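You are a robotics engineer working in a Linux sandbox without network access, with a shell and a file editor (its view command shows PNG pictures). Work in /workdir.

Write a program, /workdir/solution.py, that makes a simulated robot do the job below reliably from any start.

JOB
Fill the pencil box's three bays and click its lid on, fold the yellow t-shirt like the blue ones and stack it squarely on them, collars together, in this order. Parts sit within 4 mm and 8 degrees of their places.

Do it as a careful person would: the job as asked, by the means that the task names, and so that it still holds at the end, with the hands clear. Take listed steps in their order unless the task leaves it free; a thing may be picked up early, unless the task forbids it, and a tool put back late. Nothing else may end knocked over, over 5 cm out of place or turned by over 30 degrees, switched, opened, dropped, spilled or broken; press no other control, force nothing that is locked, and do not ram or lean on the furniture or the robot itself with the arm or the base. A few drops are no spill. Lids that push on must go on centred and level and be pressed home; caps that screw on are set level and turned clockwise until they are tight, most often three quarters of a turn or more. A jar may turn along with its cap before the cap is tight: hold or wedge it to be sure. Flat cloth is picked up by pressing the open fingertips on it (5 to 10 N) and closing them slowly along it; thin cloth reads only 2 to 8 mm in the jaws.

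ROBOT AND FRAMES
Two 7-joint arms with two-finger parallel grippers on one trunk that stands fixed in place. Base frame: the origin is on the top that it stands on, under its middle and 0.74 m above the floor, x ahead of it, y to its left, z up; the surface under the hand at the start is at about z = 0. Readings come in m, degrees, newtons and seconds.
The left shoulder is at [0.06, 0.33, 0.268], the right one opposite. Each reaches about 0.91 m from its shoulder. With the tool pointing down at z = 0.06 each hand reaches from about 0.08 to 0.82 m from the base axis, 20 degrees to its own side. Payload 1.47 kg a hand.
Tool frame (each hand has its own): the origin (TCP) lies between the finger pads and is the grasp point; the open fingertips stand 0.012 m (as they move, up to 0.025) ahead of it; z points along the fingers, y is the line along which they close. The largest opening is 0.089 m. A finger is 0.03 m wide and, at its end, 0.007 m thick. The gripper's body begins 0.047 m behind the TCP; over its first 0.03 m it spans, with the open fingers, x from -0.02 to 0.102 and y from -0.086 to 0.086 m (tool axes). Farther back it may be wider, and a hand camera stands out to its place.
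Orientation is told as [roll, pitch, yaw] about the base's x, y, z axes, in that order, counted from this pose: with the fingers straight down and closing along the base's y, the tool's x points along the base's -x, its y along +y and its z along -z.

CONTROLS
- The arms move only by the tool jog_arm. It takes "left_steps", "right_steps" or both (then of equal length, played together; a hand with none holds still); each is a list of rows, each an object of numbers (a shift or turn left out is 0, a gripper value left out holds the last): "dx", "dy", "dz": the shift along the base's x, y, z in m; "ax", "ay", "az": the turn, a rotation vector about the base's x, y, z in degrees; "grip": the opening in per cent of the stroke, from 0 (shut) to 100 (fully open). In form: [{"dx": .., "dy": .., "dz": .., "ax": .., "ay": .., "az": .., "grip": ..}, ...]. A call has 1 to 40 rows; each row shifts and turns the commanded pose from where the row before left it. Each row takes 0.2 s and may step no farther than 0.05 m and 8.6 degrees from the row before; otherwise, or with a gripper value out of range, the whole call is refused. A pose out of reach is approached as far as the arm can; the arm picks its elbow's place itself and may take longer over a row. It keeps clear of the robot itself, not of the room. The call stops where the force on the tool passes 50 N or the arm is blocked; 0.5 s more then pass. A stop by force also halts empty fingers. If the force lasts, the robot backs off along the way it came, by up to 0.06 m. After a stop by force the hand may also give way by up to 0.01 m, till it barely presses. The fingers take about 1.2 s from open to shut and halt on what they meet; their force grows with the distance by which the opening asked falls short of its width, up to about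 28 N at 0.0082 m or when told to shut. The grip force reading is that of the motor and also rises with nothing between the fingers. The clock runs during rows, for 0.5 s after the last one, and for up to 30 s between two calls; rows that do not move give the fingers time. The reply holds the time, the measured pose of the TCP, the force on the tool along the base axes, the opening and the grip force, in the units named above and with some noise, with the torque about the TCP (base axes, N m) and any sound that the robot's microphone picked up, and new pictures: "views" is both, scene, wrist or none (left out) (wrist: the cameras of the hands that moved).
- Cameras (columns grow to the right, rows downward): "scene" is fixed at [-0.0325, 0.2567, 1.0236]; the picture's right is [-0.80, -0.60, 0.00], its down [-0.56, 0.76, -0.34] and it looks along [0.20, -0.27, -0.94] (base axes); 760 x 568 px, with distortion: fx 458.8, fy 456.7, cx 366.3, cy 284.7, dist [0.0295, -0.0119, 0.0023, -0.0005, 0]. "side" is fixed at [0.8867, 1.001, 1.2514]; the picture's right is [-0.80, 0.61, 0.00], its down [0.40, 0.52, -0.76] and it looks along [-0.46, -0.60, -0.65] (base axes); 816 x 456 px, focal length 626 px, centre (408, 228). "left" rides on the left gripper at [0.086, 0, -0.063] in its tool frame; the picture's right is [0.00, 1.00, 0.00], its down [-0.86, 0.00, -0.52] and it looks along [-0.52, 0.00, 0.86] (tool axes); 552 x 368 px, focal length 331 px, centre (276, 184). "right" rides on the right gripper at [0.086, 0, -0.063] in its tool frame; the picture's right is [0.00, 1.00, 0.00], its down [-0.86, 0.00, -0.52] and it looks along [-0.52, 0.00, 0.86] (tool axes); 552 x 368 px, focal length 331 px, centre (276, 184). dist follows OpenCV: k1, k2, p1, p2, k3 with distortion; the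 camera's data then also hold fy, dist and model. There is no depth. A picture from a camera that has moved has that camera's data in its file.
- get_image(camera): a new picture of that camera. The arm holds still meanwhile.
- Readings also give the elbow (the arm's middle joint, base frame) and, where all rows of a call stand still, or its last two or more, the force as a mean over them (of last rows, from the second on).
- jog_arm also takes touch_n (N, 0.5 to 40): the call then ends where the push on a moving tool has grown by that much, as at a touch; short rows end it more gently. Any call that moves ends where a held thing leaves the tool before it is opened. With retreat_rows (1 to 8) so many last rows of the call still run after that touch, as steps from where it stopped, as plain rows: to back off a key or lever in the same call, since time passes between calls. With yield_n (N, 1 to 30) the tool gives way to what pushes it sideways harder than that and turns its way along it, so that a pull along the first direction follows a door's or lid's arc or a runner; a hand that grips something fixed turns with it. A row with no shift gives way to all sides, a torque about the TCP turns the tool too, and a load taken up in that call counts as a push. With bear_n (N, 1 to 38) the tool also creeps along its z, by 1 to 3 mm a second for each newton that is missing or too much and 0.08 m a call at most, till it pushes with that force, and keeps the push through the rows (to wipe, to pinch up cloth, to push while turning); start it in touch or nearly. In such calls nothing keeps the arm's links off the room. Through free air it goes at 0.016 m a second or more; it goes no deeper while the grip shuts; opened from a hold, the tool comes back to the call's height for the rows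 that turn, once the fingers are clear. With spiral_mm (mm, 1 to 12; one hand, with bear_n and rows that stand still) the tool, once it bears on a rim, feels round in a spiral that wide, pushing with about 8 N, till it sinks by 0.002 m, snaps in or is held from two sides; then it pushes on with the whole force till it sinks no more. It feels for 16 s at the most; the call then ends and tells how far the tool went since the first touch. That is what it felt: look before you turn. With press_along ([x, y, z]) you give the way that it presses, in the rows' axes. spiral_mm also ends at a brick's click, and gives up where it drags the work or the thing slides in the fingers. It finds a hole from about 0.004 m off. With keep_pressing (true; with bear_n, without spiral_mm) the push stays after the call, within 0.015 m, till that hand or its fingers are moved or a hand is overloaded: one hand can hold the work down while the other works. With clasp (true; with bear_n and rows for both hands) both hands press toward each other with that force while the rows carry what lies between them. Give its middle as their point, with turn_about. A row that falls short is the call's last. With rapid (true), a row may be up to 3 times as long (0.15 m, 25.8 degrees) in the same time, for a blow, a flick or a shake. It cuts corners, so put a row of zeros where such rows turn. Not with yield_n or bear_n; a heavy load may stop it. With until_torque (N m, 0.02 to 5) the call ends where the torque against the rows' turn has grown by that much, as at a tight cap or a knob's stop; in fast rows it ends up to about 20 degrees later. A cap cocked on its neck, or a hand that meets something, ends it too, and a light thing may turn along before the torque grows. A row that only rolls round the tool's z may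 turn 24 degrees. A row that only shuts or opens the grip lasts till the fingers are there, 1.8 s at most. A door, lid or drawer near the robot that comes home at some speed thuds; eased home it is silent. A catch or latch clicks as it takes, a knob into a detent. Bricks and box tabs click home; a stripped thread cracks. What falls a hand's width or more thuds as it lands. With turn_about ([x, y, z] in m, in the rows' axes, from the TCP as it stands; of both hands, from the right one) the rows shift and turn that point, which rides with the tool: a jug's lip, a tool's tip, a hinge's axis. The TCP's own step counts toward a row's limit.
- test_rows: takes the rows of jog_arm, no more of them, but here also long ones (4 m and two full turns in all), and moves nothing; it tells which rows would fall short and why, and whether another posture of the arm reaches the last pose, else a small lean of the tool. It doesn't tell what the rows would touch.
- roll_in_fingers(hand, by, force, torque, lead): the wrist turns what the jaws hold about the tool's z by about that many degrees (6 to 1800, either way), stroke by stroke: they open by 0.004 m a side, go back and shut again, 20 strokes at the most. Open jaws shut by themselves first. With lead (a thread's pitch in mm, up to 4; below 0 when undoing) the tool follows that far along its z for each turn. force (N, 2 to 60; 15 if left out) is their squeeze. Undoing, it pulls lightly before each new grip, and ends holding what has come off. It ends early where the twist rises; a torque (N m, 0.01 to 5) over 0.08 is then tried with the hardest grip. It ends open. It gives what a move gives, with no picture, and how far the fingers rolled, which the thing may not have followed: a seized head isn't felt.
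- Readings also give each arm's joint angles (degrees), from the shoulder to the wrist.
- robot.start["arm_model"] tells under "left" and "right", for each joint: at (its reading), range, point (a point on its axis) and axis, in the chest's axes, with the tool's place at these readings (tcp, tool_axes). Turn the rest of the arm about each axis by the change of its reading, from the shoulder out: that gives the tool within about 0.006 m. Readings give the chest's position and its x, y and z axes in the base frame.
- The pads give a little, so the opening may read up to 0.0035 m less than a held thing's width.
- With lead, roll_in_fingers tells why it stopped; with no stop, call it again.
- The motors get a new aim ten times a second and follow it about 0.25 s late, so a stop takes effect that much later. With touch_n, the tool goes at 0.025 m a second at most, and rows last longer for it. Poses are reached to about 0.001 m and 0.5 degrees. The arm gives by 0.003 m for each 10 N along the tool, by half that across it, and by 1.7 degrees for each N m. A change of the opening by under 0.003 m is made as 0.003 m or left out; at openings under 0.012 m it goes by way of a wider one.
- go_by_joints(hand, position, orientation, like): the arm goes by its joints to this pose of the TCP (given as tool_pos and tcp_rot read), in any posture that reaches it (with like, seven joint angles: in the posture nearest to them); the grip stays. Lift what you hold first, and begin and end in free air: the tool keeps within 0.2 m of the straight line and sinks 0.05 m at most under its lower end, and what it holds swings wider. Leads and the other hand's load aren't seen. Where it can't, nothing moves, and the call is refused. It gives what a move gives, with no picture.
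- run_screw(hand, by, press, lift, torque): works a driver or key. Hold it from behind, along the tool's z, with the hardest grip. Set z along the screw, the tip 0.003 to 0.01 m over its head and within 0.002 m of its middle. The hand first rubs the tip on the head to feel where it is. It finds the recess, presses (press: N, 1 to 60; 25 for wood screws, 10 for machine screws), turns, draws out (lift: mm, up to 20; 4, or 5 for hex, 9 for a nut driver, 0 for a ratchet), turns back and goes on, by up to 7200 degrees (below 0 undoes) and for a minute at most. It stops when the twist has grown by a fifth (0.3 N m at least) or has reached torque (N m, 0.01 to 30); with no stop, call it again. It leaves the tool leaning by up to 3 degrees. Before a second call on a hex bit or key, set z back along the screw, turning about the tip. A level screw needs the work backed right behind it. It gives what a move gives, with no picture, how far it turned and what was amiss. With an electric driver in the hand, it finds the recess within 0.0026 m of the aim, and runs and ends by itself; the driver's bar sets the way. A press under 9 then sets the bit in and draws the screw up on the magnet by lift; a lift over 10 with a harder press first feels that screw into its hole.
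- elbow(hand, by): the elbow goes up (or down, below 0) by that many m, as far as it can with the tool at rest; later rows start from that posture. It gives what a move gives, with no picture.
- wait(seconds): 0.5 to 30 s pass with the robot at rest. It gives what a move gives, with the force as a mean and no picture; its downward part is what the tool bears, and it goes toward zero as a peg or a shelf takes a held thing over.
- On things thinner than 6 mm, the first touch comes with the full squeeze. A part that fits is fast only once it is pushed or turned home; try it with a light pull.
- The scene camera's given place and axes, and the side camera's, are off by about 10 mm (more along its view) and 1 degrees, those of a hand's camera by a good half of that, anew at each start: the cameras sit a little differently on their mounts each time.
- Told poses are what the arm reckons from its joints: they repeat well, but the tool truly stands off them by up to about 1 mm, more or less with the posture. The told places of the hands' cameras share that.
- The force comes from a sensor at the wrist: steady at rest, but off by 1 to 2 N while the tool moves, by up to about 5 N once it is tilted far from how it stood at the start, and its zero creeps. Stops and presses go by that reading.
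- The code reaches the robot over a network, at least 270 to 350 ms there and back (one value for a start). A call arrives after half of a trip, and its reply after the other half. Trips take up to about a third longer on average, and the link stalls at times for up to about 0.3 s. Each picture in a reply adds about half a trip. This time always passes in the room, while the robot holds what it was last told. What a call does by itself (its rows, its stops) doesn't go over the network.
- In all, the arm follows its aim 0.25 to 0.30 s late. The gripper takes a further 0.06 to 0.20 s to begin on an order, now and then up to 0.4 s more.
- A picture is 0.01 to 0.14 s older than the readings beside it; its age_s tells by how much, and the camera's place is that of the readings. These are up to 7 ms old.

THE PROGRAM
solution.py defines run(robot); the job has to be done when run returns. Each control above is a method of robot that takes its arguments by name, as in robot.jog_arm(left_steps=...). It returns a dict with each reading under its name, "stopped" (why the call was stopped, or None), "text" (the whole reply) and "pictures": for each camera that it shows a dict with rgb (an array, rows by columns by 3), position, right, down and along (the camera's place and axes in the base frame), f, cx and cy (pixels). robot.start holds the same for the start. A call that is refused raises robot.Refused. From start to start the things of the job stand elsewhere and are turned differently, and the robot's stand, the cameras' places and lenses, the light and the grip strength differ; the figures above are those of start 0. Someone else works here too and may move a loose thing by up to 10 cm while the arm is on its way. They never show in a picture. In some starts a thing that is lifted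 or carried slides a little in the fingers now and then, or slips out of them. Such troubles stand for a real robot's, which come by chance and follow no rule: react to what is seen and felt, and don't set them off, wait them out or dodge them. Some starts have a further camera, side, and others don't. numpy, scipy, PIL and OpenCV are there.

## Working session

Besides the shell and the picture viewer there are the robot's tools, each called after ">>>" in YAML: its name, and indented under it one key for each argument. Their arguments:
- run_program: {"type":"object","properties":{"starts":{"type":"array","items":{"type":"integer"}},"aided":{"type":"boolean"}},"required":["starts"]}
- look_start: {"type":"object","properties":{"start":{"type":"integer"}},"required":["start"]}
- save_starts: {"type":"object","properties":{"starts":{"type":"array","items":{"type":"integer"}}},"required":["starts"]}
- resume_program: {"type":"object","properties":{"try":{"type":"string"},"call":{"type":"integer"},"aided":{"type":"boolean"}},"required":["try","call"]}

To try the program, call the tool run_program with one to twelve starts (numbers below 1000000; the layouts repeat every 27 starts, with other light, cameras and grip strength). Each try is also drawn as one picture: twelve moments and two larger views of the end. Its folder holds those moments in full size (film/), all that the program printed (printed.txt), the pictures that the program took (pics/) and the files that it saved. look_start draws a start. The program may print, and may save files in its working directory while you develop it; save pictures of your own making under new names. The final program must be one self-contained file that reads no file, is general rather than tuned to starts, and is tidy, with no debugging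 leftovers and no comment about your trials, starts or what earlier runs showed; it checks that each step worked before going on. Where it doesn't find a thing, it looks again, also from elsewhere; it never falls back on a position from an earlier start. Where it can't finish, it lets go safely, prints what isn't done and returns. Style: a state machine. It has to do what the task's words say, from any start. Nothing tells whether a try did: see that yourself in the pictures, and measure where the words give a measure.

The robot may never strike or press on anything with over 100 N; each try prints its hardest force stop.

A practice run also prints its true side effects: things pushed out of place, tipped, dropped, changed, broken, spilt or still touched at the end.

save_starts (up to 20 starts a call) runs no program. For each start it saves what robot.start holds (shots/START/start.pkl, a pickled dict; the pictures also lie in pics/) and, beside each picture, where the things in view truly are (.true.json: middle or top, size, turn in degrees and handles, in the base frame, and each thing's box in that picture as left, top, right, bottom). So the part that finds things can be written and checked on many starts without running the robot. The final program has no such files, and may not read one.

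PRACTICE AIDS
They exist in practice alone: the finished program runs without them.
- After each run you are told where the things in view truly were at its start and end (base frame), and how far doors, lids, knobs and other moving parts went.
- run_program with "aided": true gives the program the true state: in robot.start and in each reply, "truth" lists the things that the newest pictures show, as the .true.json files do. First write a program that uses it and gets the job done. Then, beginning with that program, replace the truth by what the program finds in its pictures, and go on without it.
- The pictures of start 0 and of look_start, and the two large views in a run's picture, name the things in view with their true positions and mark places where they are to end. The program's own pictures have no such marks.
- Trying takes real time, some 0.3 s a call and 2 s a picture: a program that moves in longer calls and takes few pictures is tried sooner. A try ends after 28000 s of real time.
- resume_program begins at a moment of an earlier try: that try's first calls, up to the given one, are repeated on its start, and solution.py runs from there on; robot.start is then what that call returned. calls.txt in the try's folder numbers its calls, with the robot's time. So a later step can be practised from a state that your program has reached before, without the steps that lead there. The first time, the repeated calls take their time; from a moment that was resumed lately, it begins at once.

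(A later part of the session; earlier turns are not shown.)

```bash
cd /workdir && cat src/60_laundry.py exp/dev.py exp/c2.py
```

```text
# ---------------------------------------------------------------- folding and stacking the yellow shirt

class Laundry:
    """Knows where the yellow shirt and the pile lie, and works on the shirt."""

    def __init__(self, rig, bench, heap):
        self.rig, self.bench, self.middle = rig, bench, heap
        self.pile = None
        mast = bench.into((0, 0))[0]
        self.roomy = 1 if mast < BENCH[1, 0] / 2 else -1
        away, back, angle = (0.585, 0.535, 188) if self.roomy > 0 else (-0.51, 0.55, -15)
        self.bed = Place(bench.out((mast + away, back)), bench.angle + np.radians(angle))
        column = rig.arms["right"].shoulder[:2]
        self.gate = Place(column * 0.46, angle_of(column) + np.pi / 2)
        self.frame = self.bed
        self.mark_heap()

    def mark_heap(self):
        self.rig.heaps["shirt"] = (at_height(self.middle, 0.0), at_height(self.middle, 0.03), 0.085)

    # looking

    def see(self, outline, distance, z=0.004):
        shape = Shape(look(self.rig, at_height(outline, z), distance), np.mean(outline, 0)[:2], z)
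        self.middle = shape.middle
        shirt(self.rig)
        return shape

    def see_spread(self):
        """Look at the spread shirt, and set its frame by the hem and the sides."""
        shape = self.see(self.frame.out(SHIRT * 1.04 - (0.01, 0)), 0.53)
        self.frame = shape.body(self.frame)
        return shape

    def look_at_pile(self, near):
        self.pile = find_pile(look(self.rig, ring(near, 0.17, PILE_HEIGHT), 0.36), near, 0.3)
        if self.pile:
            self.rig.heaps["pile"] = (*at_height(self.pile.out([(-0.06, 0), (0.06, 0)]), -0.1), 0.17)
        return self.pile

    # handling

    def together(self, plans, rows, **options):
        return self.rig.jog({plan.hand: rows for plan in plans}, **options)

    def reach(self, plans, opening, heights):
        """Bring the opened fingers down over the cloth, through these heights."""
        rig = self.rig
        rig.take_up(plans)
        self.together(plans, [grip_row(opening)])
        unhindered(rig.jog(rig.rows({plan.hand: [(plan.poses[1][0] + UP * z, plan.poses[1][1]) for z in heights] for plan in plans})))

    def carry(self, plans, first, last, step=0.048):
        reply = self.rig.jog(self.rig.rows({plan.hand: plan.poses[first:last] for plan in plans}, step), most=16)
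        unhindered(reply)

    def let_go(self, plans, opening):
        self.together(plans, [grip_row(opening)])
        self.withdraw(plans)

    def withdraw(self, plans):
        for _ in range(3):
            if not self.rig.jog(self.rig.rows({plan.hand: plan.poses[-1:] for plan in plans}, 0.04))["stopped"]:
                return

    def rub(self, plans, force, first=3, last=-1):
        """Follow the plans' waypoints while bearing down."""
        rows = self.rig.rows({plan.hand: plan.poses[first:last] for plan in plans}, 0.03,
                             {plan.hand: plan.poses[1 if first == 3 else first - 1] for plan in plans})
        self.rig.jog({hand: [{}] + rows[hand] for hand in rows}, most=24, bear_n=force, press_along=[0, 0, -1])

    def pinch(self, plans, opening):
        self.reach(plans, opening, (0.016, 0.006, 0.002))
        self.together(plans, [{}, {}, grip_row(opening / 2), grip_row(0.0)], bear_n=7, press_along=[0, 0, -1])
        if min(self.rig.width(plan.hand) for plan in plans) < 0.001:
            self.together(plans, [grip_row(opening)])
            self.carry(plans, 0, 1)
            raise Setback("a pinch took no cloth")

    def work(self, strokes, opening=0.03):
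        plans = plan_strokes(self.rig, strokes)
        self.pinch(plans, opening)
        self.carry(plans, 2, -1)
        self.let_go(plans, 0.035)

    def slide(self, point, ridge, moves, height):
        """Press the open fingers on cloth and slide it through moves of (point, turn)."""
        plan, = plan_strokes(self.rig, [Stroke(point, ridge, [(to, height, turn, None) for to, turn in moves], 0.8, height=height)])
        self.reach([plan], WIDE_OPEN, (0.02, 0.003, -0.008))
        self.rub([plan], 3)
        self.withdraw([plan])

    # the steps

    def fetch(self):
        """Drag the heap to the middle of the bed, turned so that each hand has one of its ends."""
        shape = self.see(ring(self.middle, 0.14), 0.38, 0.03)
        via, goal, turn = ((0.282, 0.133), (0.26, 0), -0.87) if self.roomy > 0 else ((0.21, -0.02), (0.33, 0.09), 0.0)
        via, goal = self.bed.out([via, goal])
        plans = plan_strokes(self.rig, [Stroke(shape.middle, self.bench.angle + 0.35, [(via, 0.03, 0.0, UPRIGHT), (goal, 0.03, turn, UPRIGHT)],
                                               1.5, height=0.03, hover=0.11)])
        self.reach(plans, 0.06, (0.02, 0.0))
        self.together(plans, [grip_row(0.0)])
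        self.carry(plans, 3, -1, 0.03)
        self.let_go(plans, 0.06)
        self.middle = goal
        self.mark_heap()

    def spread(self):
        shape = self.see(ring(self.middle, 0.16), 0.38)
        ends = max(product(shape.corners(), repeat=2), key=lambda pair: np.linalg.norm(pair[0].xy - pair[1].xy))
        ends = sorted(ends, key=lambda end: self.bed.into(end.xy)[1])
        self.work([spreading(end, side, self.bed) for end, side in zip(ends, (-1, 1))], 0.027)
        del self.rig.heaps["shirt"]
        self.frame = self.bed

    def open_flap(self, start, force):
        """Draw the hem to its place and hold it down there, while the other hand wipes the turned-over top flat."""
        frame = self.frame
        pull = np.clip(frame.into(self.bed.xy)[0], -0.12, 0)
        holding, wiping = plans = plan_strokes(self.rig, [
            rubbing(frame, [(0.025, 0), (0.025 + pull, 0)], 0.0, lean=0.4),
            rubbing(frame, [(start, 0), (start + pull, 0), (0.4 + pull, 0)], 0.0, lean=-0.22)])
        self.reach(plans, WIDE_OPEN, (0.02, 0.003, -0.006))
        self.rub(plans, 3, 3, 4)
        self.together([holding], [{}, {}], bear_n=12, press_along=[0, 0, -1], keep_pressing=True)
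        self.rub([wiping], force, 4)
        self.withdraw(plans)
        self.frame = Place(frame.out((pull, 0)), frame.angle)

    def smooth_sleeves(self, opening, force):
        strokes = [rubbing(self.frame, np.array([(0.33, 0.08), (0.315, 0.16), (0.28, 0.245)]) * (1, side), np.pi / 2 + side * 0.2, 0.3, -side * 0.22) for side in (1, -1)]
        plans = plan_strokes(self.rig, strokes)
        self.reach(plans, opening, (0.02, 0.008, 0.003 - 0.01 * (opening > 0.08)))
        self.rub(plans, force)
        self.withdraw(plans)

    def fold_side(self, shape, side):
        frame = self.frame
        hem = shape.tip(frame, (-1, side)) + (0.018, -side * 0.021)
        cuff = shape.tip(frame, (0.25, side), CUFF * (1, side), 0.13)
        cloth = frame.into(shape.points)
        cuff = cuff + unit(cloth[np.linalg.norm(cloth - cuff, axis=1) < 0.03].mean(0) - cuff) * 0.022
        log('SIDE', side, hem, cuff)
        self.work(side_fold(frame, [hem, cuff], side * PACKET[1] / 2))

    def fold_half(self):
        frame = self.frame
        shape = self.see(frame.out(list(product((-0.02, 0.45), (-0.12, 0.12)))), 0.45, 0.008)
        tips = {(end, side): shape.tip(frame, (end, side * 1.4)) for end, side in product((1, -1), (1, -1))}
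        log('HALF', tips)
        hem, top = (frame.out((tips[end, 1] + tips[end, -1]) / 2) for end in (-1, 1))
        self.frame = Place(hem, angle_of(top - hem))
        self.work(half_fold(self.frame, [self.frame.into(frame.out(tips[1, side])) - (0.018, side * 0.014) for side in (1, -1)]), 0.035)
        self.frame = Place(self.frame.out((PACKET[0] / 2, 0)), self.frame.angle + np.pi)

    def see_packet(self, z):
        """Look at the folded shirt. Its frame is now at its middle, headed toward the collar. Gives its size."""
        shape = self.see(ring(self.frame.xy, 0.165), 0.36, z + 0.012)
        angle = self.frame.angle + wrap(rectangle(shape.points)[0].angle - self.frame.angle, np.pi / 2)
        self.frame, size = extents(shape.points, angle)
        log('PACKET', self.frame, size, shape.area / size.prod())
        return size

    def line_up(self):
        """Slide the folded shirt to where the way onto the pile begins."""
        self.see_packet(0.0)
        lane, distance = (self.pile, 0.28) if self.roomy > 0 else (self.gate, 0.24)
        goal = Place(lane.out((distance, 0)), lane.angle)
        self.slide(self.frame.xy, self.frame.angle + np.pi / 2, [(goal.xy, wrap(goal.angle - self.frame.angle))], 0.01)
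        self.frame = goal

    def stack(self):
        length = self.see_packet(0.0)[0]
        frame, pile = self.frame, self.pile
        turn, back = wrap(pile.angle - frame.angle), heading(pile.angle)
        held = 0.037 - length / 2
        way = [(frame.out((held, 0)), 0.06, 0.0, heading(frame.angle) * 0.3)]
        if self.roomy > 0:
            way += [(pile.out((x, 0)), z, turn, back * 0.5) for x, z in ((0.15, 0.11), (0.0, 0.11))]
        else:
            bend = (self.gate.out((-0.1, 0)) + pile.out((0.17, 0))) / 2
            way += [(self.gate.out((0.02, 0)), 0.1, 0.0, heading(frame.angle) * 0.3), (bend, 0.12, turn / 2, heading(frame.angle) * 0.3)]
            way += [(pile.out((0.1, -0.015)), 0.12, turn, back * 0.4), (pile.out((0, 0)), 0.11, turn, back * 0.5)]
        way += [(pile.out((held - 0.012, 0)), PILE_HEIGHT + 0.015, turn, back * 0.5)]
        plans = plan_strokes(self.rig, [Stroke(frame.out((held - 0.02, 0)), frame.angle + np.pi / 2, way, 0.0)])
        self.reach(plans, 0.05, (0.03, 0.015, 0.008))
        dx, dy = heading(frame.angle) * 0.02 / 3
        self.together(plans, [{}, {}] + [dict(grip_row(opening), dx=dx, dy=dy) for opening in (0.035, 0.02, 0.0)],
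                      bear_n=7, press_along=[0, 0, -1])
        self.carry(plans, 3, -1, 0.035)
        self.let_go(plans, 0.04)
        self.frame = pile

    def square_up(self):
        self.slide(self.frame.xy, self.frame.angle + np.pi / 2, [(self.pile.xy, wrap(self.pile.angle - self.frame.angle))], PILE_HEIGHT + 0.008)

import time, pickle, os, sys, builtins
_T0=time.time()
_LOG=sys.stdout if 'START' in os.environ else open('log.txt','w',buffering=1)
def log(*a): builtins.print(*a,file=_LOG)
START=int(os.environ['START']) if 'START' in os.environ else int(os.getcwd().split('start')[-1].split('_')[0])
if 'View' not in globals():
    class View:
        def __init__(s,p): s.p=p
_call=Rig.call
_n=[0]
def _logged(self,control,**a):
    t=time.time(); _n[0]+=1
    try: r=_call(self,control,**a)
    except Setback as e:
        log('  #%d'%_n[0],e); raise
    hs=[h for h in HANDS if a.get('hand')==h or h+'_steps' in a]
    log('  #%d %s real %.1f (%.0f) t=%s'%(_n[0],control,time.time()-t,time.time()-_T0,r.get('time_s')),(r.get('stopped') or '')[:90],*[(h[0],r[h+'_tool_pos'],r[h+'_wrist_force'],r[h+'_gripper_width']) for h in hs if h+'_tool_pos' in r],*[(k,r[k]) for k in r if 'sound' in k or 'heard' in k or 'short' in k],'CLICK'*('click' in r['text']),'THUD'*('thud' in r['text']))
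    if 'START' not in os.environ:
        with open('calls.pkl','ab') as f: pickle.dump((control,a,{k:v for k,v in r.items() if k!='pictures'}),f)
    return r
Rig.call=_logged
def setup(robot):
    if 'arm_model' not in robot.start:
        log('no arm model'); robot.start['arm_model']=pickle.load(open('/workdir/shots/0/start.pkl','rb'))['arm_model']
    rig=Rig(robot)
    sys.path.insert(0,'/workdir/tools'); import cam
    th=cam.truth(START%27)
    lid=th['pencil box lid']; a=np.radians(lid['yaw'])
    table=Place(Place(lid['centre'],a).out((0,-0.05)),a)
    u,v=heading(a),heading(a+np.pi/2)
    rig.walls=[(u,u@table.out((-0.37,0))),(-v,-v@table.out((0,0.54)))]
    return rig,table,th
def shirt(rig):
    for t in rig.now.get('truth',[]):
        if t['name']=='yellow t-shirt':
            log('    shirt',{k:t[k] for k in t if k not in('name','corners','box')}); return t

NAMES={'eraser':'school eraser','glue stick':'small glue stick','highlighter':'flat highlighter','lid':'pencil box lid'}
def tplace(rig,name):
    for t in rig.now.get('truth',[]):
        if t['name']==name: return Place(t['centre'],np.radians(t['yaw'])),t
    return None,None
def diff(a,b):
    return a and b and (b.into(a.xy)*1e3).round(1).tolist()+[round(float(np.degrees(wrap(a.angle-b.angle,np.pi))),1)]
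def audit(rig,what,item,a,b,*more):
    if what=='over':
        if 'truth' not in rig.now: return
        rig.picture(a); T,t=tplace(rig,NAMES[item.name]); B=tplace(rig,'pencil box')[0] or getattr(audit,'box',None)
        log('AUDIT over',item.name,diff(T,B and bay_of(item,B)),t and (t['tilt'],t['foot_top_z'])); return
    T,t=tplace(rig,NAMES[item.name] if item else 'pencil box')
    if not item and T: audit.box=T
    log('AUDIT',what,item and item.name,'new',diff(a,T),'old',diff(b,T),'new-old',diff(a,b),t and t['foot_top_z'],*[np.round(m,1).tolist() for m in more])
def guarded(f):
    def run(robot):
        try: f(robot)
        except Exception:
            import traceback; log(traceback.format_exc())
    return run
MOCK='START' in os.environ
_ps=plan_strokes
def plan_strokes(rig,strokes,hands=HANDS):
    plans=_ps(rig,strokes,hands)
    log('PLANS',[(p.hand[0],round(float(p.cost),1),[int(np.degrees(np.arccos(min(1,-a[2,2])))) for _,a in p.poses[2:-1]]) for p in plans]); return plans
def survey(robot):
    rig=Rig(robot); scene=View(robot.start['pictures']['scene'])
    board=find_board(scene); bench=find_bench([scene],Place(board.out((-0.2,-0.27)),board.angle))
    A=np.radians(135 if wrap(bench.angle)>0 else -135); u=bench.into((0,0))[0]
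    bench=Place(-turn2(A)@[0.39+round((u-0.39)/0.05)*0.05,0.365 if A>0 else 0.265],A)
    u,v=heading(bench.angle),heading(bench.angle+np.pi/2)
    rig.walls=[(u,u@bench.out((-0.165,0))),(-v,-v@bench.out((0,0.81))),(-u,-u@bench.out((1.33,0)))]
    for h in HANDS: rig.mountings[h]=fit_fingers([View(robot.start['pictures'][h])])[0]
    L=Laundry(rig,bench,scene.blobs('shirt',0.03,step=0.004)[0].mean(0))
    return rig,bench,L
def centred(L):
    shape=L.see_spread(); F=L.frame
    tips=[shape.tip(F,(1,0.1*s),COLLAR*(1,s),0.05) for s in (1,-1)]; log('COLLAR',tips,'area',shape.area,'cuffs',[shape.tip(F,(0.25,s),CUFF*(1,s),0.13) for s in (1,-1)])
    ok=min(t[0] for t in tips)>0.41
    if ok: L.frame=Place(F.xy,F.angle+angle_of(tips[0]+tips[1]))
    return shape,ok
def tr(f):
    try: return f()
    except Setback as e:
        log('SETBACK',e); return f()
@guarded
def run(robot):
    rig,bench,L=survey(robot); k=ORDER.index(START) if START in ORDER else 0
    global SPAN; SPAN=(0.222,0.232,0.242)[k%3]
    L.look_at_pile(bench.out((0.97,0.195))); log('PILE',L.pile,[(t['centre'],t['yaw']) for t in rig.now.get('truth',[]) if 'folded' in t['name']])
    tr(L.fetch); tr(L.spread)
    for n in (0,1):
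        if n==0: shape,ok=centred(L)
        F=L.frame; fold=shape.tip(F,(1,0),(0.3,0),0.07)[0]; log('FLAP',k,L.bed.into(F.xy),np.degrees(wrap(F.angle-L.bed.angle)),'fold',fold)
        if ok: break
        L.open_flap(max(fold-(0.115,0.05)[(k+n)%2],0.145),2.5); shape,ok=centred(L)
    L.smooth_sleeves(*[(0.055,2.5),(0.085,1.5)][k//2%2]); shape,ok=centred(L)
    if not ok: return
    tr(lambda:L.fold_side(shape,1))
    tr(lambda:L.fold_side(L.see(L.frame.out(SHIRT*1.04-(0.01,0)),0.53),-1))
    tr(L.fold_half); tr(L.line_up); tr(L.stack)
    for k in (0,1):
        L.see_packet(PILE_HEIGHT); log('ONPILE',L.pile.into(L.frame.xy),np.degrees(wrap(L.frame.angle-L.pile.angle)))
        if k==0: L.square_up()
ORDER=[1,2,4,7,5,6,0,3,12,13,26,8]
```

```bash
cd /workdir && cat src/00_head.py src/05_things.py src/10_view.py src/30_room.py
```

```text
"""Fill and close the pencil box, then fold the yellow t-shirt and stack it on the blue ones."""
from copy import copy
from functools import cached_property
from itertools import product

import cv2
import numpy as np
from scipy import ndimage, optimize
from scipy.spatial.transform import Rotation

HANDS = ("left", "right")
UP = np.array([0.0, 0.0, 1.0])


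class Setback(Exception):
    """A step did not work out; the state machine decides what follows."""


class Refusal(Setback):
    """A move cannot be made, and nothing moved."""


# ---------------------------------------------------------------- geometry

def unit(v):
    v = np.asarray(v, float)
    return v / max(np.linalg.norm(v), 1e-12)


def heading(angle):
    return np.array([np.cos(angle), np.sin(angle)])


def angle_of(v):
    return float(np.arctan2(v[1], v[0]))


def wrap(angle, period=2 * np.pi):
    return (angle + period / 2) % period - period / 2


def turn2(angle):
    c, s = np.cos(angle), np.sin(angle)
    return np.array([[c, -s], [s, c]])


def turn3(vector):
    return Rotation.from_rotvec(vector).as_matrix()


def at_height(xy, z):
    xy = np.asarray(xy, float)[..., :2]
    return np.concatenate([xy, np.broadcast_to(z, xy.shape[:-1])[..., None]], -1)


def tool_axes(camera_side, lean=(0.0, 0.0)):
    """Fingers down, the camera toward the angle camera_side, the fingertips tipped toward lean (radians)."""
    down = turn3(np.multiply.outer(camera_side, UP)) @ np.diag([1.0, -1.0, -1.0])
    return turn3(np.cross(at_height(lean, 0.0), UP)) @ down


def twist(start, end):
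    """The rotation vector from one set of axes to another."""
    return Rotation.from_matrix(end @ np.swapaxes(start, -1, -2)).as_rotvec()


def steps_between(start, end, step, turn_step):
    shift = np.linalg.norm(end[0] - start[0], axis=-1).max()
    turn = np.linalg.norm(twist(start[1], end[1]), axis=-1).max()
    return int(max(1, np.ceil(shift / step), np.ceil(turn / turn_step)))


def between(start, end, count):
    """Evenly spaced poses after start, up to and including end."""
    turn = twist(start[1], end[1])
    return [(start[0] + (end[0] - start[0]) * f, turn3(turn * f) @ start[1]) for f in np.arange(1, count + 1) / count]


def segment_distance(points, a, b):
    a, b = np.asarray(a, float), np.asarray(b, float)
    f = np.clip((points - a) @ (b - a) / max((b - a) @ (b - a), 1e-12), 0, 1)
    return np.linalg.norm(points - a - f[..., None] * (b - a), axis=-1)


class Place:
    """A position and a heading on the table."""

    def __init__(self, xy, angle):
        self.xy = np.array(xy[:2], float)
        self.angle = float(angle)

    def out(self, local):
        return self.xy + np.asarray(local, float) @ turn2(self.angle).T

    def into(self, points):
        return (np.asarray(points, float)[..., :2] - self.xy) @ turn2(self.angle)

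    def __repr__(self):
        return "(%.4f, %.4f, %.1f deg)" % (*self.xy, np.degrees(wrap(self.angle)))



# ---------------------------------------------------------------- the things of the job

class Item:
    """A rigid thing: its size, the stretch along it that has its colour, the middles of its plain ends, and how it is held."""

    def __init__(self, name, colour, size, band, ends, grip_height):
        self.name, self.colour, self.band, self.ends, self.grip_height = name, colour, band, ends, grip_height
        self.length, self.width, self.height = size
        self.span, self.turn, self.most_lean = self.width, 0.0, np.radians(27)

    def awkward_grips(self):
        """The same item as it may be held in a tight corner: low, with a steep lean, and also by its ends."""
        for span, turn in ((self.width, 0.0), (self.length, np.pi / 2)):
            if span < 0.08:
                twin = copy(self)
                twin.span, twin.turn, twin.most_lean, twin.grip_height = span, turn, np.radians(51), 0.003
                yield twin

    def footprint(self, place):
        return place.out(np.array([(-1, -1), (1, -1), (1, 1), (-1, 1)]) * [self.length / 2, self.width / 2])


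ITEMS = [Item("eraser", "green", (0.042, 0.019, 0.016), (-0.012, 0.012), [-0.0165, 0.0165], 0.009),
         Item("glue stick", "glue", (0.075, 0.019, 0.019), (-0.0375, 0.0155), [0.027], 0.0062),
         Item("highlighter", "pink", (0.122, 0.019, 0.016), (-0.061, 0.0255), [0.044], 0.0098)]
LID = Item("lid", "teal", (0.141, 0.058, 0.026), (-0.0705, 0.0705), [], 0.011)
BOARD_SIZE, BOARD_HEIGHT = 0.17, 0.006

# The pencil box in its own frame: the height of its rims, and each bay as (least x, least y, greatest x, greatest y).
RIM_HEIGHT, FLOOR_HEIGHT = 0.014, 0.003
BOX_HALF = np.array([0.0675, 0.0262])
BAYS = {"highlighter": (-0.0628, 0.0016, 0.0628, 0.0224), "eraser": (0.0184, -0.0224, 0.0628, -0.0016),
        "glue stick": (-0.0628, -0.0224, 0.0143, -0.0016)}


# ---------------------------------------------------------------- pictures

# The hand camera in the tool frame: its place, and its right, down and along axes as columns.
CAMERA_PLACE = np.array([0.087, 0.0, -0.0634])
CAMERA_AXES = np.array([[0.0, -0.855, -0.5187], [1.0, 0.0, 0.0], [0.0, -0.5187, 0.855]])

# Colours after white balance: least hue, greatest hue, least saturation.
COLOURS = {"pink": (300, 350, 0.25), "wood": (17, 35.5, 0.18), "shirt": (35.5, 52, 0.36), "glue": (42, 64, 0.42),
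           "green": (110, 166, 0.25), "teal": (166, 206, 0.24), "blue": (210, 234, 0.42)}


def picture_margin(pixels):
    """How far pixels of a hand camera lie inside the picture and away from the open fingers."""
    across, row = np.abs(pixels[..., 0] - 276), pixels[..., 1]
    fingers = np.maximum(np.maximum(105 - across, 235 - row), across - 175 - (row - 235))
    return np.minimum(np.minimum(276 - across, 184 - np.abs(row - 184)), fingers)


class View:
    """A picture and the camera that took it. mounting corrects the camera's told turn and place."""

    def __init__(self, picture, mounting=np.zeros(6)):
        self.picture, self.rgb = picture, picture["rgb"]
        told = np.array([picture["right"], picture["down"], picture["along"]], float).T
        self.axes = told @ turn3(mounting[:3])
        self.position = np.array(picture["position"]) + told @ mounting[3:]
        self.focal = np.array([picture["f"], picture.get("fy", picture["f"])])
        self.centre = np.array([picture["cx"], picture["cy"]]) - 0.5
        self.lens = np.array(picture.get("dist", np.zeros(5)), float)

    @cached_property
    def balanced(self):
        """The picture scaled so that the table is white."""
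        colours = self.rgb[::4, ::4].reshape(-1, 3) + 1.0
        colours = colours[(colours.min(1) > 0.72 * colours.max(1)) & (colours.max(1) < 250)]
        colours = np.vstack([colours, [128, 128, 128]])
        white = np.median(colours[colours.sum(1) >= np.median(colours.sum(1))], 0)
        return (cv2.GaussianBlur(self.rgb.astype(np.float32), (0, 0), 0.7) / white).astype(np.float32)

    @cached_property
    def gray(self):
        return self.balanced.mean(2)

    def mask(self, colour):
        hue, saturation, value = cv2.split(cv2.cvtColor(self.balanced, cv2.COLOR_RGB2HSV))
        low, high, least = COLOURS[colour]
        return ((hue > low) & (hue < high) & (saturation > least) & (saturation * value > 0.075)).astype(np.float32)

    def project(self, points):
        local = (np.asarray(points, float) - self.position) @ self.axes
        x, y = np.moveaxis(local[..., :2] / np.maximum(local[..., 2:], 1e-3), -1, 0)
        k1, k2, p1, p2, k3 = self.lens
        r2 = np.minimum(x * x + y * y, 1.5)
        gain = 1 + r2 * (k1 + r2 * (k2 + r2 * k3)) + np.clip(2 * (p1 * y + p2 * x), -0.1, 0.1)
        return np.stack([x * gain + p2 * r2, y * gain + p1 * r2], -1) * self.focal + self.centre

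    def rays(self, pixels):
        flat = ((np.asarray(pixels, float) - self.centre) / self.focal).reshape(-1, 1, 2)
        flat = cv2.undistortPoints(flat, np.eye(3), self.lens).reshape(np.shape(pixels))
        return at_height(flat, 1.0) @ self.axes.T

    def on_plane(self, pixels, z=0.0):
        rays = self.rays(pixels)
        return (self.position + rays * (z - self.position[2]) / np.minimum(rays[..., 2:], -1e-3))[..., :2]

    def sample(self, image, points):
        """The image's values at a 2-D array of points in the room; zero outside the picture."""
        pixels = np.clip(self.project(points), -9, 9999).astype(np.float32)
        return cv2.remap(image, pixels[..., 0], pixels[..., 1], cv2.INTER_LINEAR)

    def blobs(self, colour, z, near=None, within=0.0, step=0.002, gap=0.006):
        """Patches of a colour, as table points, biggest first; pieces closer than gap count as one."""
        points = grid_points(Place((0, 0), 0), 1.0, step) if near is None else grid_points(Place(near, 0), within, step)
        mask = self.sample(self.mask(colour), at_height(points, z)) > 0.5
        mask = cv2.morphologyEx(mask.astype(np.uint8), cv2.MORPH_OPEN, disc(0.0012 / step))
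        count, labels = cv2.connectedComponents(cv2.dilate(mask, disc(gap / 2 / step)))
        labels *= mask
        sizes = np.bincount(labels.ravel(), minlength=count)[1:]
        return [points[labels == k + 1] for k in np.argsort(-sizes)[:6]]


def disc(radius):
    return cv2.getStructuringElement(cv2.MORPH_ELLIPSE, (2 * max(int(round(radius)), 1) + 1,) * 2)


def grid_points(place, half, step):
    """A grid of table points round a place: x runs along the columns and y along the rows."""
    x, y = (np.arange(-round(h / step), round(h / step) + 1) * step for h in np.broadcast_to(half, 2))
    return place.out(np.stack(np.meshgrid(x, y), -1))


def extents(points, angle, trim=0.5):
    """The middle and the size of the points' bounds along an angle; trim per cent at each side don't count."""
    low, high = np.percentile(Place((0, 0), angle).into(points), [trim, 100 - trim], axis=0)
    return Place(turn2(angle) @ (low + high) / 2, angle), (high - low) / (1 - trim / 50)


def rectangle(points, trim=0.5):
    """The smallest rectangle round the points: its place, headed along its longer side, and its size."""
    few = points[::1 + len(points) // 4000]
    angles = np.radians(np.arange(0, 90, 3.0))
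    for spread in (3, 0):
        best = min(angles, key=lambda a: extents(few, a, trim)[1].prod())
        angles = best + np.radians(np.linspace(-spread, spread, 25))
    size = extents(points, best, trim)[1]
    return extents(points, best + np.pi / 2 * (size[1] > size[0]), trim)


# ---------------------------------------------------------------- the room

# The top of the bench, anticlockwise, in a frame at its front left corner. Walls run along its back and left side.
BENCH = np.array([(0, 0), (1.2, 0), (1.2, 0.8), (-0.165, 0.8), (-0.165, 0.15), (0, 0.15)])


def outline_points(corners, spacing):
    """Points along a closed anticlockwise outline, and the outward normal at each."""
    points, normals = [], []
    for a, b in zip(corners, np.roll(corners, -1, 0)):
        count = max(int(np.linalg.norm(b - a) / spacing), 1)
        points.append(a + np.outer((np.arange(count) + 0.5) / count, b - a))
        normals.append(np.tile(turn2(-np.pi / 2) @ unit(b - a), (count, 1)))
    return np.concatenate(points), np.concatenate(normals)


def find_board(view, near=None):
    """The board of the school things, headed toward the robot: the wooden square that the lid lies by."""
    if near is None:
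        lids = [points for points in view.blobs("teal", 0.02, step=0.004) if 150 < len(points) < 1200]
        if not lids:
            return None
        near = lids[0].mean(0)
    points = grid_points(Place(near, 0), 0.3, 0.002)
    wood = view.sample(view.mask("wood"), at_height(points, BOARD_HEIGHT)) > 0.5
    wood = cv2.morphologyEx(wood.astype(np.uint8), cv2.MORPH_OPEN, disc(1))
    count, labels = cv2.connectedComponents(cv2.dilate(wood, disc(8)))
    if count < 2:
        return None
    points = points[labels * wood == 1 + np.argmax(np.bincount((labels * wood).ravel())[1:])]
    place, size = rectangle(points, 0.2)
    if not (0.15 < size[0] < 0.2 and size[1] > 0.08):
        return None
    short = max(BOARD_SIZE - size[1], 0) / 2 * np.sign(place.into(near)[1])
    middle = place.out((0, short))
    return Place(middle, angle_of(-middle) + wrap(place.angle - angle_of(-middle), np.pi / 2))


def find_bench(views, guess):
    """The place near the guess at which the bench's outline lies on steps from bright to dark."""
    step, search = 0.004, 30
    points, normals = outline_points(BENCH, 0.012)
    middle = (BENCH.min(0) + BENCH.max(0)) / 2
    half = np.round(np.ptp(BENCH, axis=0) / 2 / step + search + 4) * step
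    inside, outside = (np.round((points + normals * s - middle + half) / step).astype(int) for s in (-0.005, 0.005))
    best = (-np.inf, guess)
    for angle in guess.angle + np.radians(np.arange(-10, 10.1, 0.5)):
        frame = Place(guess.out(middle), angle)
        grid = at_height(grid_points(frame, half, step), 0.0)
        score = np.zeros((2 * search + 1,) * 2)
        for view in views:
            gray = view.sample(view.gray, grid)
            gray = np.log(np.where(cv2.erode(gray, disc(1)) > 0, gray, np.nan))
            windows = np.lib.stride_tricks.sliding_window_view(gray, score.shape)
            bright, dark = (windows[at[:, 1] - search, at[:, 0] - search] for at in (inside, outside))
            score += np.nansum(np.clip(bright - dark, -0.1, 0.2), 0)
        row, column = np.unravel_index(np.argmax(score), score.shape)
        if score.max() > best[0]:
            best = score.max(), Place(frame.out((np.array([column, row]) - search) * step - middle), angle)
    return best[1]
```

```bash
cd /workdir && cat tools/looks.py tools/mock2.py tools/mock.py tools/env.py tools/calls.py tools/m.py; ls runs | tail -30; df -h /workdir | tail -1
```

```text
import sys,glob,os,cv2,numpy as np
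sys.path.insert(0,'/workdir/tools')
from cam import *
# usage: looks.py out size half run starts... : orthophotos (table frame) of the single hand pictures, one row a start
out,size,half,run=sys.argv[1],int(sys.argv[2]),float(sys.argv[3]),sys.argv[4]
sel=eval(os.environ.get('SEL','slice(None)')); cols=int(os.environ.get('COLS',0))
rows=[]
for s in sys.argv[5:]:
    d=glob.glob(f'/workdir/runs/{run}_start{s}')[0]; ims=[]
    a=np.radians(truth(int(s)%27)['pencil box lid']['yaw'])
    for f in sorted(glob.glob(d+'/pics/*_left.png')+glob.glob(d+'/pics/*_right.png')):
        if os.path.exists(f.rsplit('_',1)[0]+'_scene.png'): continue
        p=loadpic(f); rgb=p['rgb'].astype(float)
        m=(rgb[...,2]<0.45*rgb[...,0])&(rgb[...,1]>0.68*rgb[...,0])&(rgb[...,0]>70)
        n,lab,st,cen=cv2.connectedComponentsWithStats(m.astype(np.uint8))
        if n<2 or st[1:,4].max()<1500: continue
        vv,uu=np.nonzero(lab==1+np.argmax(st[1:,4]))
        ray=p['along']+np.outer((uu-p['cx'])/p['f'],p['right'])+np.outer((vv-p['cy'])/p['f'],p['down'])
        P=(p['position']-ray*p['position'][2]/ray[:,2:])[:,:2]
        R=np.array([[np.cos(a),-np.sin(a)],[np.sin(a),np.cos(a)]]); Q=P@R; c=(Q.min(0)+Q.max(0))/2
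        X,Y=np.meshgrid(np.linspace(-half,half,size),np.linspace(half,-half,size))
        W=(np.stack([X,Y],-1)+c)@R.T
        uv=proj(p,np.dstack([W,0*X+0.005])).astype(np.float32)
        im=cv2.remap(p['rgb'],uv[...,0],uv[...,1],cv2.INTER_CUBIC)[:,:,::-1].copy()
        cv2.putText(im,s+':'+os.path.basename(f)[:5],(2,12),0,.45,(0,0,255),1); ims.append(im)
    rows.append(ims[sel])
if cols:
    al=sum(rows,[]); rows=[al[k:k+cols] for k in range(0,len(al),cols)]
n=max(map(len,rows)); z=np.zeros((size,size,3),np.uint8)
cv2.imwrite(out,np.vstack([np.hstack(r+[z]*(n-len(r))) for r in rows]))
"""Dry run of the cloth chain with drawn shapes."""
import sys,os,time,numpy as np
os.environ['OMP_NUM_THREADS']='1'
sys.path.insert(0,'/workdir/tools')
from mock import Mock
import cv2
for i in sys.argv[1:]:
    os.environ['START']=i; print('=====',i); t0=time.time()
    G={}; exec(open('/workdir/solution.py').read(),G); Place=G['Place']; L=G['Laundry']; st={'poly':None}
    class V:
        def __init__(s,poly): s.poly=poly
        def mask(s,c): return None
        def sample(s,im,grid):
            o=grid[0,0,:2]; d=grid[0,1,0]-o[0]; m=np.zeros(grid.shape[:2],np.uint8); cv2.fillPoly(m,[((s.poly-o)/d).astype(np.int32)],1); return m
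    def see(self,outline,distance,z=0.004):
        G['look'](self.rig,G['at_height'](outline,z),distance)
        who=sys._getframe(1).f_code.co_name
        if who=='fetch': poly=G['ring'](np.array(self.rig.now['truth'][[t['name'] for t in self.rig.now['truth']].index('yellow t-shirt')]['centre'][:2]),0.1)[:,:2]
        elif who=='spread': poly=Place(self.middle,self.bench.angle+np.radians(-50 if self.roomy>0 else 0)).out([(-.16,-.03),(-.09,-.1),(.02,-.11),(.09,0),(.125,.055),(.06,.11),(-.06,.06)])
        elif who=='fold_half': poly=self.frame.out([(0,-.09),(.415,-.09),(.437,-.05),(.437,.05),(.415,.09),(0,.09)])
        elif who=='see_packet': poly=self.frame.out([(-.11,-.09),(.11,-.09),(.11,.09),(-.11,.09)])
        else:
            P=G['SHIRT'].copy()
            if not st['poly']: P[:,0]=np.minimum(P[:,0],0.27)+0.04; st['poly']=1
            poly=self.frame.out(P)
        sh=G['Shape'](V(poly),poly.mean(0)); self.middle=sh.middle; return sh
    L.see=see
    def lap(self,near):
        G['look'](self.rig,G['ring'](near,0.17,0.048),0.36); self.pile=Place(near,self.bench.angle+np.pi/2+float(os.environ.get('PA',0)))
    L.look_at_pile=lap
    G['run'](Mock(int(i)%27,G)); print('cpu',time.time()-t0)
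"""Kinematic stand-in for the robot: checks that a script plans and runs."""
import sys,os,runpy,numpy as np
sys.path.insert(0,'/workdir/tools')
from cam import start,truth
from scipy.spatial.transform import Rotation
class Mock:
    class Refused(Exception): pass
    def __init__(s,i,G):
        s.start=start(i); s.start['truth']=list(truth(i).values()); s.G=G
        s.arms={h:G['Arm'](s.start['arm_model'][h],np.array(s.start['chest position'])) for h in('left','right')}
        s.q={h:np.radians(s.start[h+'_joint angles']) for h in s.arms}; s.w={h:.0888 for h in s.arms}; s.t=0
    def reply(s,stopped=None):
        r=dict(stopped=stopped,text='',time_s=round(s.t,1),truth=s.start['truth'],pictures=s.start['pictures'])
        for h,a in s.arms.items():
            p,R=a.pose(s.q[h][None])
            r[h+'_tool_pos']=p[0].round(4).tolist(); r[h+'_tcp_rot']=Rotation.from_matrix(R[0]@np.diag([-1.,1,-1])).as_euler('xyz',degrees=True).tolist()
            r[h+'_joint angles']=np.degrees(s.q[h]).round(1).tolist(); r[h+'_gripper_width']=s.w[h]; r[h+'_wrist_force']=[0,0,0]
        return r
    def jog_arm(s,left_steps=None,right_steps=None,touch_n=None,**k):
        for h,rows in(('left',left_steps),('right',right_steps)):
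            if not rows: continue
            a=s.arms[h];p,R=a.pose(s.q[h][None]);p,R=p[0],R[0]
            for r in rows:
                p=p+[r.get(x,0) for x in('dx','dy','dz')];R=Rotation.from_rotvec([r.get(x,0) for x in('ax','ay','az')],degrees=True).as_matrix()@R
                if touch_n: p[2]=max(p[2],0.022)
                q,m=a.solve(s.q[h][None],(p,R),5);s.q[h]=q[0];s.t+=.2
                if m[0]>.003: print('FALLS SHORT',p)
                if 'grip' in r: s.w[h]=max(.004,r['grip']*.000888)
        s.t+=.9
        return s.reply()
    def go_by_joints(s,hand,position,orientation,like):
        s.t+=1+np.abs(np.radians(like)-s.q[hand]).max(); s.q[hand]=np.radians(like); return s.reply()
    def get_image(s,camera): s.t+=.6; return s.reply()
    def test_rows(s,**k): return s.reply()
    def wait(s,seconds): s.t+=seconds; return s.reply()
if __name__=='__main__':
  for i in sys.argv[1:]:
    os.environ['START']=i; print('=====',i)
    G=runpy.run_path('/workdir/solution.py')
    try: G['run'](Mock(int(i)%27,G))
    except G['Setback'] as e: print('SETBACK',e)
import runpy,os,sys,time,numpy as np
os.environ.setdefault('START','1'); os.environ['OMP_NUM_THREADS']='1'
sys.path.insert(0,'/workdir/tools')
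from mock import Mock
import cam
exec(open('/workdir/solution.py').read())
def world(i):
    global START
    START=i
    return setup(Mock(i%27,globals()))
def show(plans):
    return plans and [(p.hand[0],round(float(p.cost),1),[int(np.degrees(np.arccos(min(1,-a[2,2])))) for _,a in p.poses[2:-1]]) for p in plans]
np.set_printoptions(suppress=True,linewidth=200)
def world2(s):
    rig,T,th=world(s); A=np.radians(135 if T.angle>0 else -135); u=(T.xy@-heading(A))+0.2
    bench=Place(-turn2(A)@[0.39+round((u-0.39)/0.05)*0.05,0.365 if A>0 else 0.265],A)
    u,v=heading(bench.angle),heading(bench.angle+np.pi/2)
    rig.walls=[(u,u@bench.out((-0.165,0))),(-v,-v@bench.out((0,0.81))),(-u,-u@bench.out((1.33,0)))]
    rig.now['truth']=list(th.values())
    return rig,bench,T,th
import pickle,glob,numpy as np
def calls(d):
    h=open(d+'/calls.pkl','rb'); out=[]
    while True:
        try: out.append(pickle.load(h))
        except EOFError: return out
import sys,cv2,numpy as np,glob,os
# usage: m.py out cols width files...
out,cols,w=sys.argv[1],int(sys.argv[2]),int(sys.argv[3])
ims=[]
for f in sys.argv[4:]:
    im=cv2.imread(f); h=int(im.shape[0]*w/im.shape[1])
    im=cv2.resize(im,(w,h),interpolation=cv2.INTER_CUBIC if w>im.shape[1] else cv2.INTER_AREA)
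    cv2.putText(im,os.path.basename(f)[:-4],(4,14),0,.5,(0,0,255),1); ims.append(im)
H=max(i.shape[0] for i in ims)
ims=[np.pad(i,((0,H-i.shape[0]),(0,0),(0,0))) for i in ims]
while len(ims)%cols: ims.append(ims[0]*0)
cv2.imwrite(out,np.vstack([np.hstack(ims[k:k+cols]) for k in range(0,len(ims),cols)]))
012_start50
012_start51
013_start26
014_start26
015_start26
016_start12
017_start0
017_start1
017_start12
017_start13
017_start2
017_start26
017_start3
017_start4
017_start5
017_start6
017_start7
017_start8
018_start0
018_start1
018_start12
018_start13
018_start2
018_start26
018_start3
018_start4
018_start5
018_start6
018_start7
018_start8
/dev/vda        252G  2.3G   79G   3% /
```

```bash
cd /workdir && rm -f view/a.png && SEL='slice(0,3)' COLS=6 python3 tools/looks.py view/a.png 300 0.33 018 1 2 4 7 5 6 0 3 && grep -h "shirt {" runs/018_start1/log.txt | head -3; grep -h -A12 PLANS runs/018_start1/log.txt | cut -c1-260 | head -50
```

```text
    shirt {'centre': [-0.073, 0.165, 0.032], 'top_z': 0.111, 'own_corners': [[-0.01, 0.213, 0.001], [-0.065, 0.166, 0.001], [-0.169, 0.219, 0.001], [0.015, 0.132, 0.001]], 'lies_open': 0.21, 'neck': [-0.155, 0.137, 0.005]}
    shirt {'centre': [-0.325, 0.149, 0.021], 'top_z': 0.074, 'own_corners': [[-0.232, 0.15, 0.001], [-0.305, 0.167, 0.002], [-0.349, 0.269, 0.001], [-0.305, -0.005, 0.002]], 'lies_open': 0.27, 'neck': [-0.415, 0.183, 0.004]}
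    shirt {'centre': [-0.366, 0.168, 0.008], 'top_z': 0.031, 'own_corners': [[-0.585, 0.185, 0.004], [-0.407, 0.381, 0.002], [-0.149, 0.292, 0.006], [-0.436, -0.07, 0.004]], 'lies_open': 0.65, 'neck': [-0.363, 0.171, 0.006]}
PLANS [('l', 0.7, [12, 6, 3])]
  #8 go_by_joints real 10.8 (46) t=21.5  ('l', [-0.1856, 0.4812, 0.2073], [-0.1, 0.3, 0.3], 0.0887)  
  #9 go_by_joints real 8.4 (54) t=25.0  ('l', [0.2372, 0.4407, 0.1196], [0.4, -0.1, 0.1], 0.0887)  
  #10 go_by_joints real 5.1 (59) t=27.8  ('l', [0.0686, 0.1329, 0.1652], [0.0, 0.6, -0.2], 0.0887)  
  #11 go_by_joints real 4.7 (64) t=30.1  ('l', [0.2154, 0.169, 0.1296], [-0.7, 0.6, 0.3], 0.0887)  
  #12 go_by_joints real 2.7 (67) t=31.8  ('l', [-0.0651, 0.1562, 0.1662], [-0.2, 0.0, 0.1], 0.0887)  
  #13 jog_arm real 2.3 (69) t=33.5  ('l', [-0.065, 0.1563, 0.1661], [-0.2, 0.1, 0.0], 0.0601)  
  #14 jog_arm real 33.7 (103) t=34.9  ('l', [-0.0651, 0.1565, 0.057], [-0.1, -0.1, 1.0], 0.0601)  
  #15 jog_arm real 109.3 (212) t=37.3  ('l', [-0.065, 0.1566, 0.0569], [-0.2, 0.1, 1.1], 0.0109)  
  #16 jog_arm real 148.0 (360) t=40.6  ('l', [-0.3269, 0.1354, 0.0536], [0.6, 0.0, 1.1], 0.0096)  
  #17 jog_arm real 50.4 (410) t=42.4  ('l', [-0.3266, 0.1359, 0.0529], [0.0, 0.0, 0.3], 0.0605)  
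  #18 jog_arm real 22.1 (432) t=43.7  ('l', [-0.3282, 0.1346, 0.1293], [-0.1, -0.2, -0.1], 0.0605)  
  #19 go_by_joints real 7.5 (440) t=45.7  ('l', [-0.2835, 0.1636, 0.2886], [0.2, 0.1, -0.1], 0.0605)  
--
PLANS [('r', 1.9, [0, 18, 62, 47, 33, 16]), ('l', 0.2, [0, 0, 0, 0, 0, 17])]
  #22 go_by_joints real 6.4 (456) t=54.8  ('l', [-0.2693, 0.3302, 0.1996], [0.1, 0.2, 0.3], 0.0883)  
  #23 go_by_joints real 4.0 (460) t=57.5  ('r', [-0.0363, -0.1713, 0.4827], [0.1, 0.1, 0.0], 0.0887)  
  #24 go_by_joints real 2.4 (463) t=59.3  ('r', [-0.2828, -0.1276, 0.4026], [-0.2, -0.4, -0.1], 0.0887)  
  #25 go_by_joints real 2.2 (465) t=61.1  ('r', [-0.2965, 0.0104, 0.1438], [-0.3, -0.2, 0.1], 0.0887)  
  #26 go_by_joints real 3.0 (468) t=62.9  ('l', [-0.3586, 0.2719, 0.1443], [-0.4, 0.0, 0.3], 0.0883)  
  #27 jog_arm real 2.4 (470) t=65.1  ('l', [-0.3582, 0.2727, 0.1443], [0.1, -0.1, 0.0], 0.0273) ('r', [-0.2965, 0.0106, 0.144], [-0.2, -0.1, -0.2], 0.0264)  
  #28 jog_arm real 11.6 (482) t=67.0  ('l', [-0.359, 0.2719, 0.0275], [0.8, 0.3, 4.9], 0.0273) ('r', [-0.2971, 0.0103, 0.0278], [-0.1, -0.2, 3.6], 0.0264)  
  #29 jog_arm real 93.1 (575) t=74.0  ('l', [-0.3598, 0.2714, 0.0272], [0.1, -0.8, 7.0], 0.0028) ('r', [-0.2978, 0.0116, 0.0269], [0.2, 0.1, 7.1], 0.0019)  
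  #30 jog_arm real 52.1 (627) t=77.8  ('l', [-0.3779, 0.4238, 0.4119], [-0.2, -0.3, -0.4], 0.0025) ('r', [-0.584, 0.1014, 0.4099], [0.1, 0.0, -0.7], 0.0019)  
  #31 jog_arm real 36.4 (663) t=81.5  ('l', [-0.1611, 0.286, 0.0325], [-0.5, 0.0, 0.8], 0.0025) ('r', [-0.4244, -0.0602, 0.034], [-0.4, -0.2, -0.3], 0.0015)  
  #32 jog_arm real 20.0 (683) t=83.2  ('l', [-0.1624, 0.2856, 0.0331], [-0.2, 0.4, 2.9], 0.0357) ('r', [-0.4244, -0.0604, 0.0339], [-0.5, 0.0, 0.0], 0.0347)  
  #33 jog_arm real 9.5 (693) t=84.5  ('l', [-0.1664, 0.2748, 0.1077], [-0.2, 0.2, 0.1], 0.0357) ('r', [-0.4179, -0.0571, 0.1105], [-0.2, -0.2, -0.1], 0.0347)  
--
PLANS [('l', 0.5, [12, 12, 12]), ('r', 2.1, [23, 23, 11])]
  #39 go_by_joints real 2.6 (707) t=95.2  ('r', [-0.2866, 0.0343, 0.2546], [0.2, 0.2, -0.2], 0.0347)  
  #40 go_by_joints real 3.8 (711) t=98.0  ('r', [-0.3776, 0.1733, 0.087], [0.0, 0.1, -0.1], 0.0347)  
  #41 go_by_joints real 2.4 (713) t=100.2  ('l', [-0.4878, 0.2682, 0.0857], [-0.7, 0.1, 0.1], 0.0887)  
  #42 jog_arm real 2.9 (716) t=102.1  ('l', [-0.4877, 0.2682, 0.0861], [-0.1, 0.1, 0.2], 0.0887) ('r', [-0.3772, 0.173, 0.0867], [0.0, 0.0, -0.2], 0.0887)  
  #43 jog_arm real 5.5 (722) t=103.5  ('l', [-0.4877, 0.2693, 0.0206], [-0.1, 0.1, 0.6], 0.0887) ('r', [-0.3768, 0.1732, 0.0218], [-0.1, -0.3, 0.3], 0.0887)  
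  #44 jog_arm real 10.2 (732) t=104.8  ('l', [-0.5014, 0.2814, 0.0191], [0.3, 0.4, 2.0], 0.0887) ('r', [-0.3909, 0.1842, 0.0202], [0.0, -1.1, 2.7], 0.0887)  
  #45 jog_arm real 9.2 (741) t=106.0  ('l', [-0.5025, 0.2814, 0.0168], [1.0, 1.0, 7.8], 0.0899)  
  #46 jog_arm real 28.9 (770) t=108.7  ('r', [-0.2195, 0.0359, 0.018], [-3.8, 3.1, 1.1], 0.0887)  
  #47 jog_arm real 13.0 (783) t=110.1 stopped in row 3 (left hand): the held thing left the tool; the commanded pose is now the  ('l', [-0.5042, 0.2862, 0.0883], [0.0, 0.1, 0.5], 0.0887) ('r', [-0.2205, 0.0381, 0.0937], [-0.1, -0.1, -0.2], 0.0887)  
  #48 jog_arm real 5.6 (789) t=111.3  ('l', [-0.5058, 0.2848, 0.1], [0.2, 0.0, -0.3], 0.0887) ('r', [-0.2231, 0.039, 0.1004], [-0.2, -0.3, 0.1], 0.0887)  
  #49 go_by_joints real 2.1 (791) t=113.5  ('l', [-0.3625, 0.484, 0.3504], [-0.3, 0.2, -0.1], 0.0887)  
  #50 go_by_joints real 3.1 (794) t=116.0  ('r', [-0.3363, 0.0563, 0.4915], [-0.1, -0.1, 0.1], 0.0887)  
--
PLANS [('l', 1.6, [23, 12, 23]), ('r', 1.0, [12, 12, 23])]
  #53 go_by_joints real 2.5 (799) t=120.7  ('l', [-0.217, 0.1412, 0.0868], [0.1, -0.2, 0.1], 0.0887)  
  #54 go_by_joints real 3.6 (802) t=124.0  ('r', [-0.2552, -0.0411, 0.3148], [-0.3, -0.1, 0.1], 0.0887)  
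  #55 go_by_joints real 1.4 (804) t=125.8  ('r', [-0.3117, 0.0246, 0.0858], [-0.4, -0.3, 0.2], 0.0887)  
  #56 jog_arm real 1.4 (805) t=127.5  ('l', [-0.2172, 0.1409, 0.0873], [0.1, -0.1, 0.1], 0.0549) ('r', [-0.3121, 0.0247, 0.0859], [-0.2, -0.4, 0.1], 0.0549)  
  #57 jog_arm real 8.2 (813) t=128.9  ('l', [-0.2162, 0.1411, 0.03], [0.3, -0.1, 0.3], 0.0549) ('r', [-0.3116, 0.0248, 0.0296], [-0.1, -0.2, 0.3], 0.0549)  
  #58 jog_arm real 22.0 (835) t=131.5 stopped in row 9 (left hand): the force on the tool passed its limit at 54 N (the readings ('l', [-0.1938, 0.2161, 0.0357], [-11.0, -12.7, -1.8], 0.0564) ('r', [-0.3556, 0.0161, 0.027], [11.5, 13.6, 1.6], 0.0561)  
  #59 jog_arm real 13.2 (849) t=133.2 stopped in row 4 (right hand): the arm was blocked; the commanded pose is now the measured ('l', [-0.1803, 0.2579, 0.0904], [-9.6, -9.4, -3.2], 0.0573) ('r', [-0.3457, 0.0633, 0.0752], [13.1, 14.7, 1.8], 0.0567)  
```

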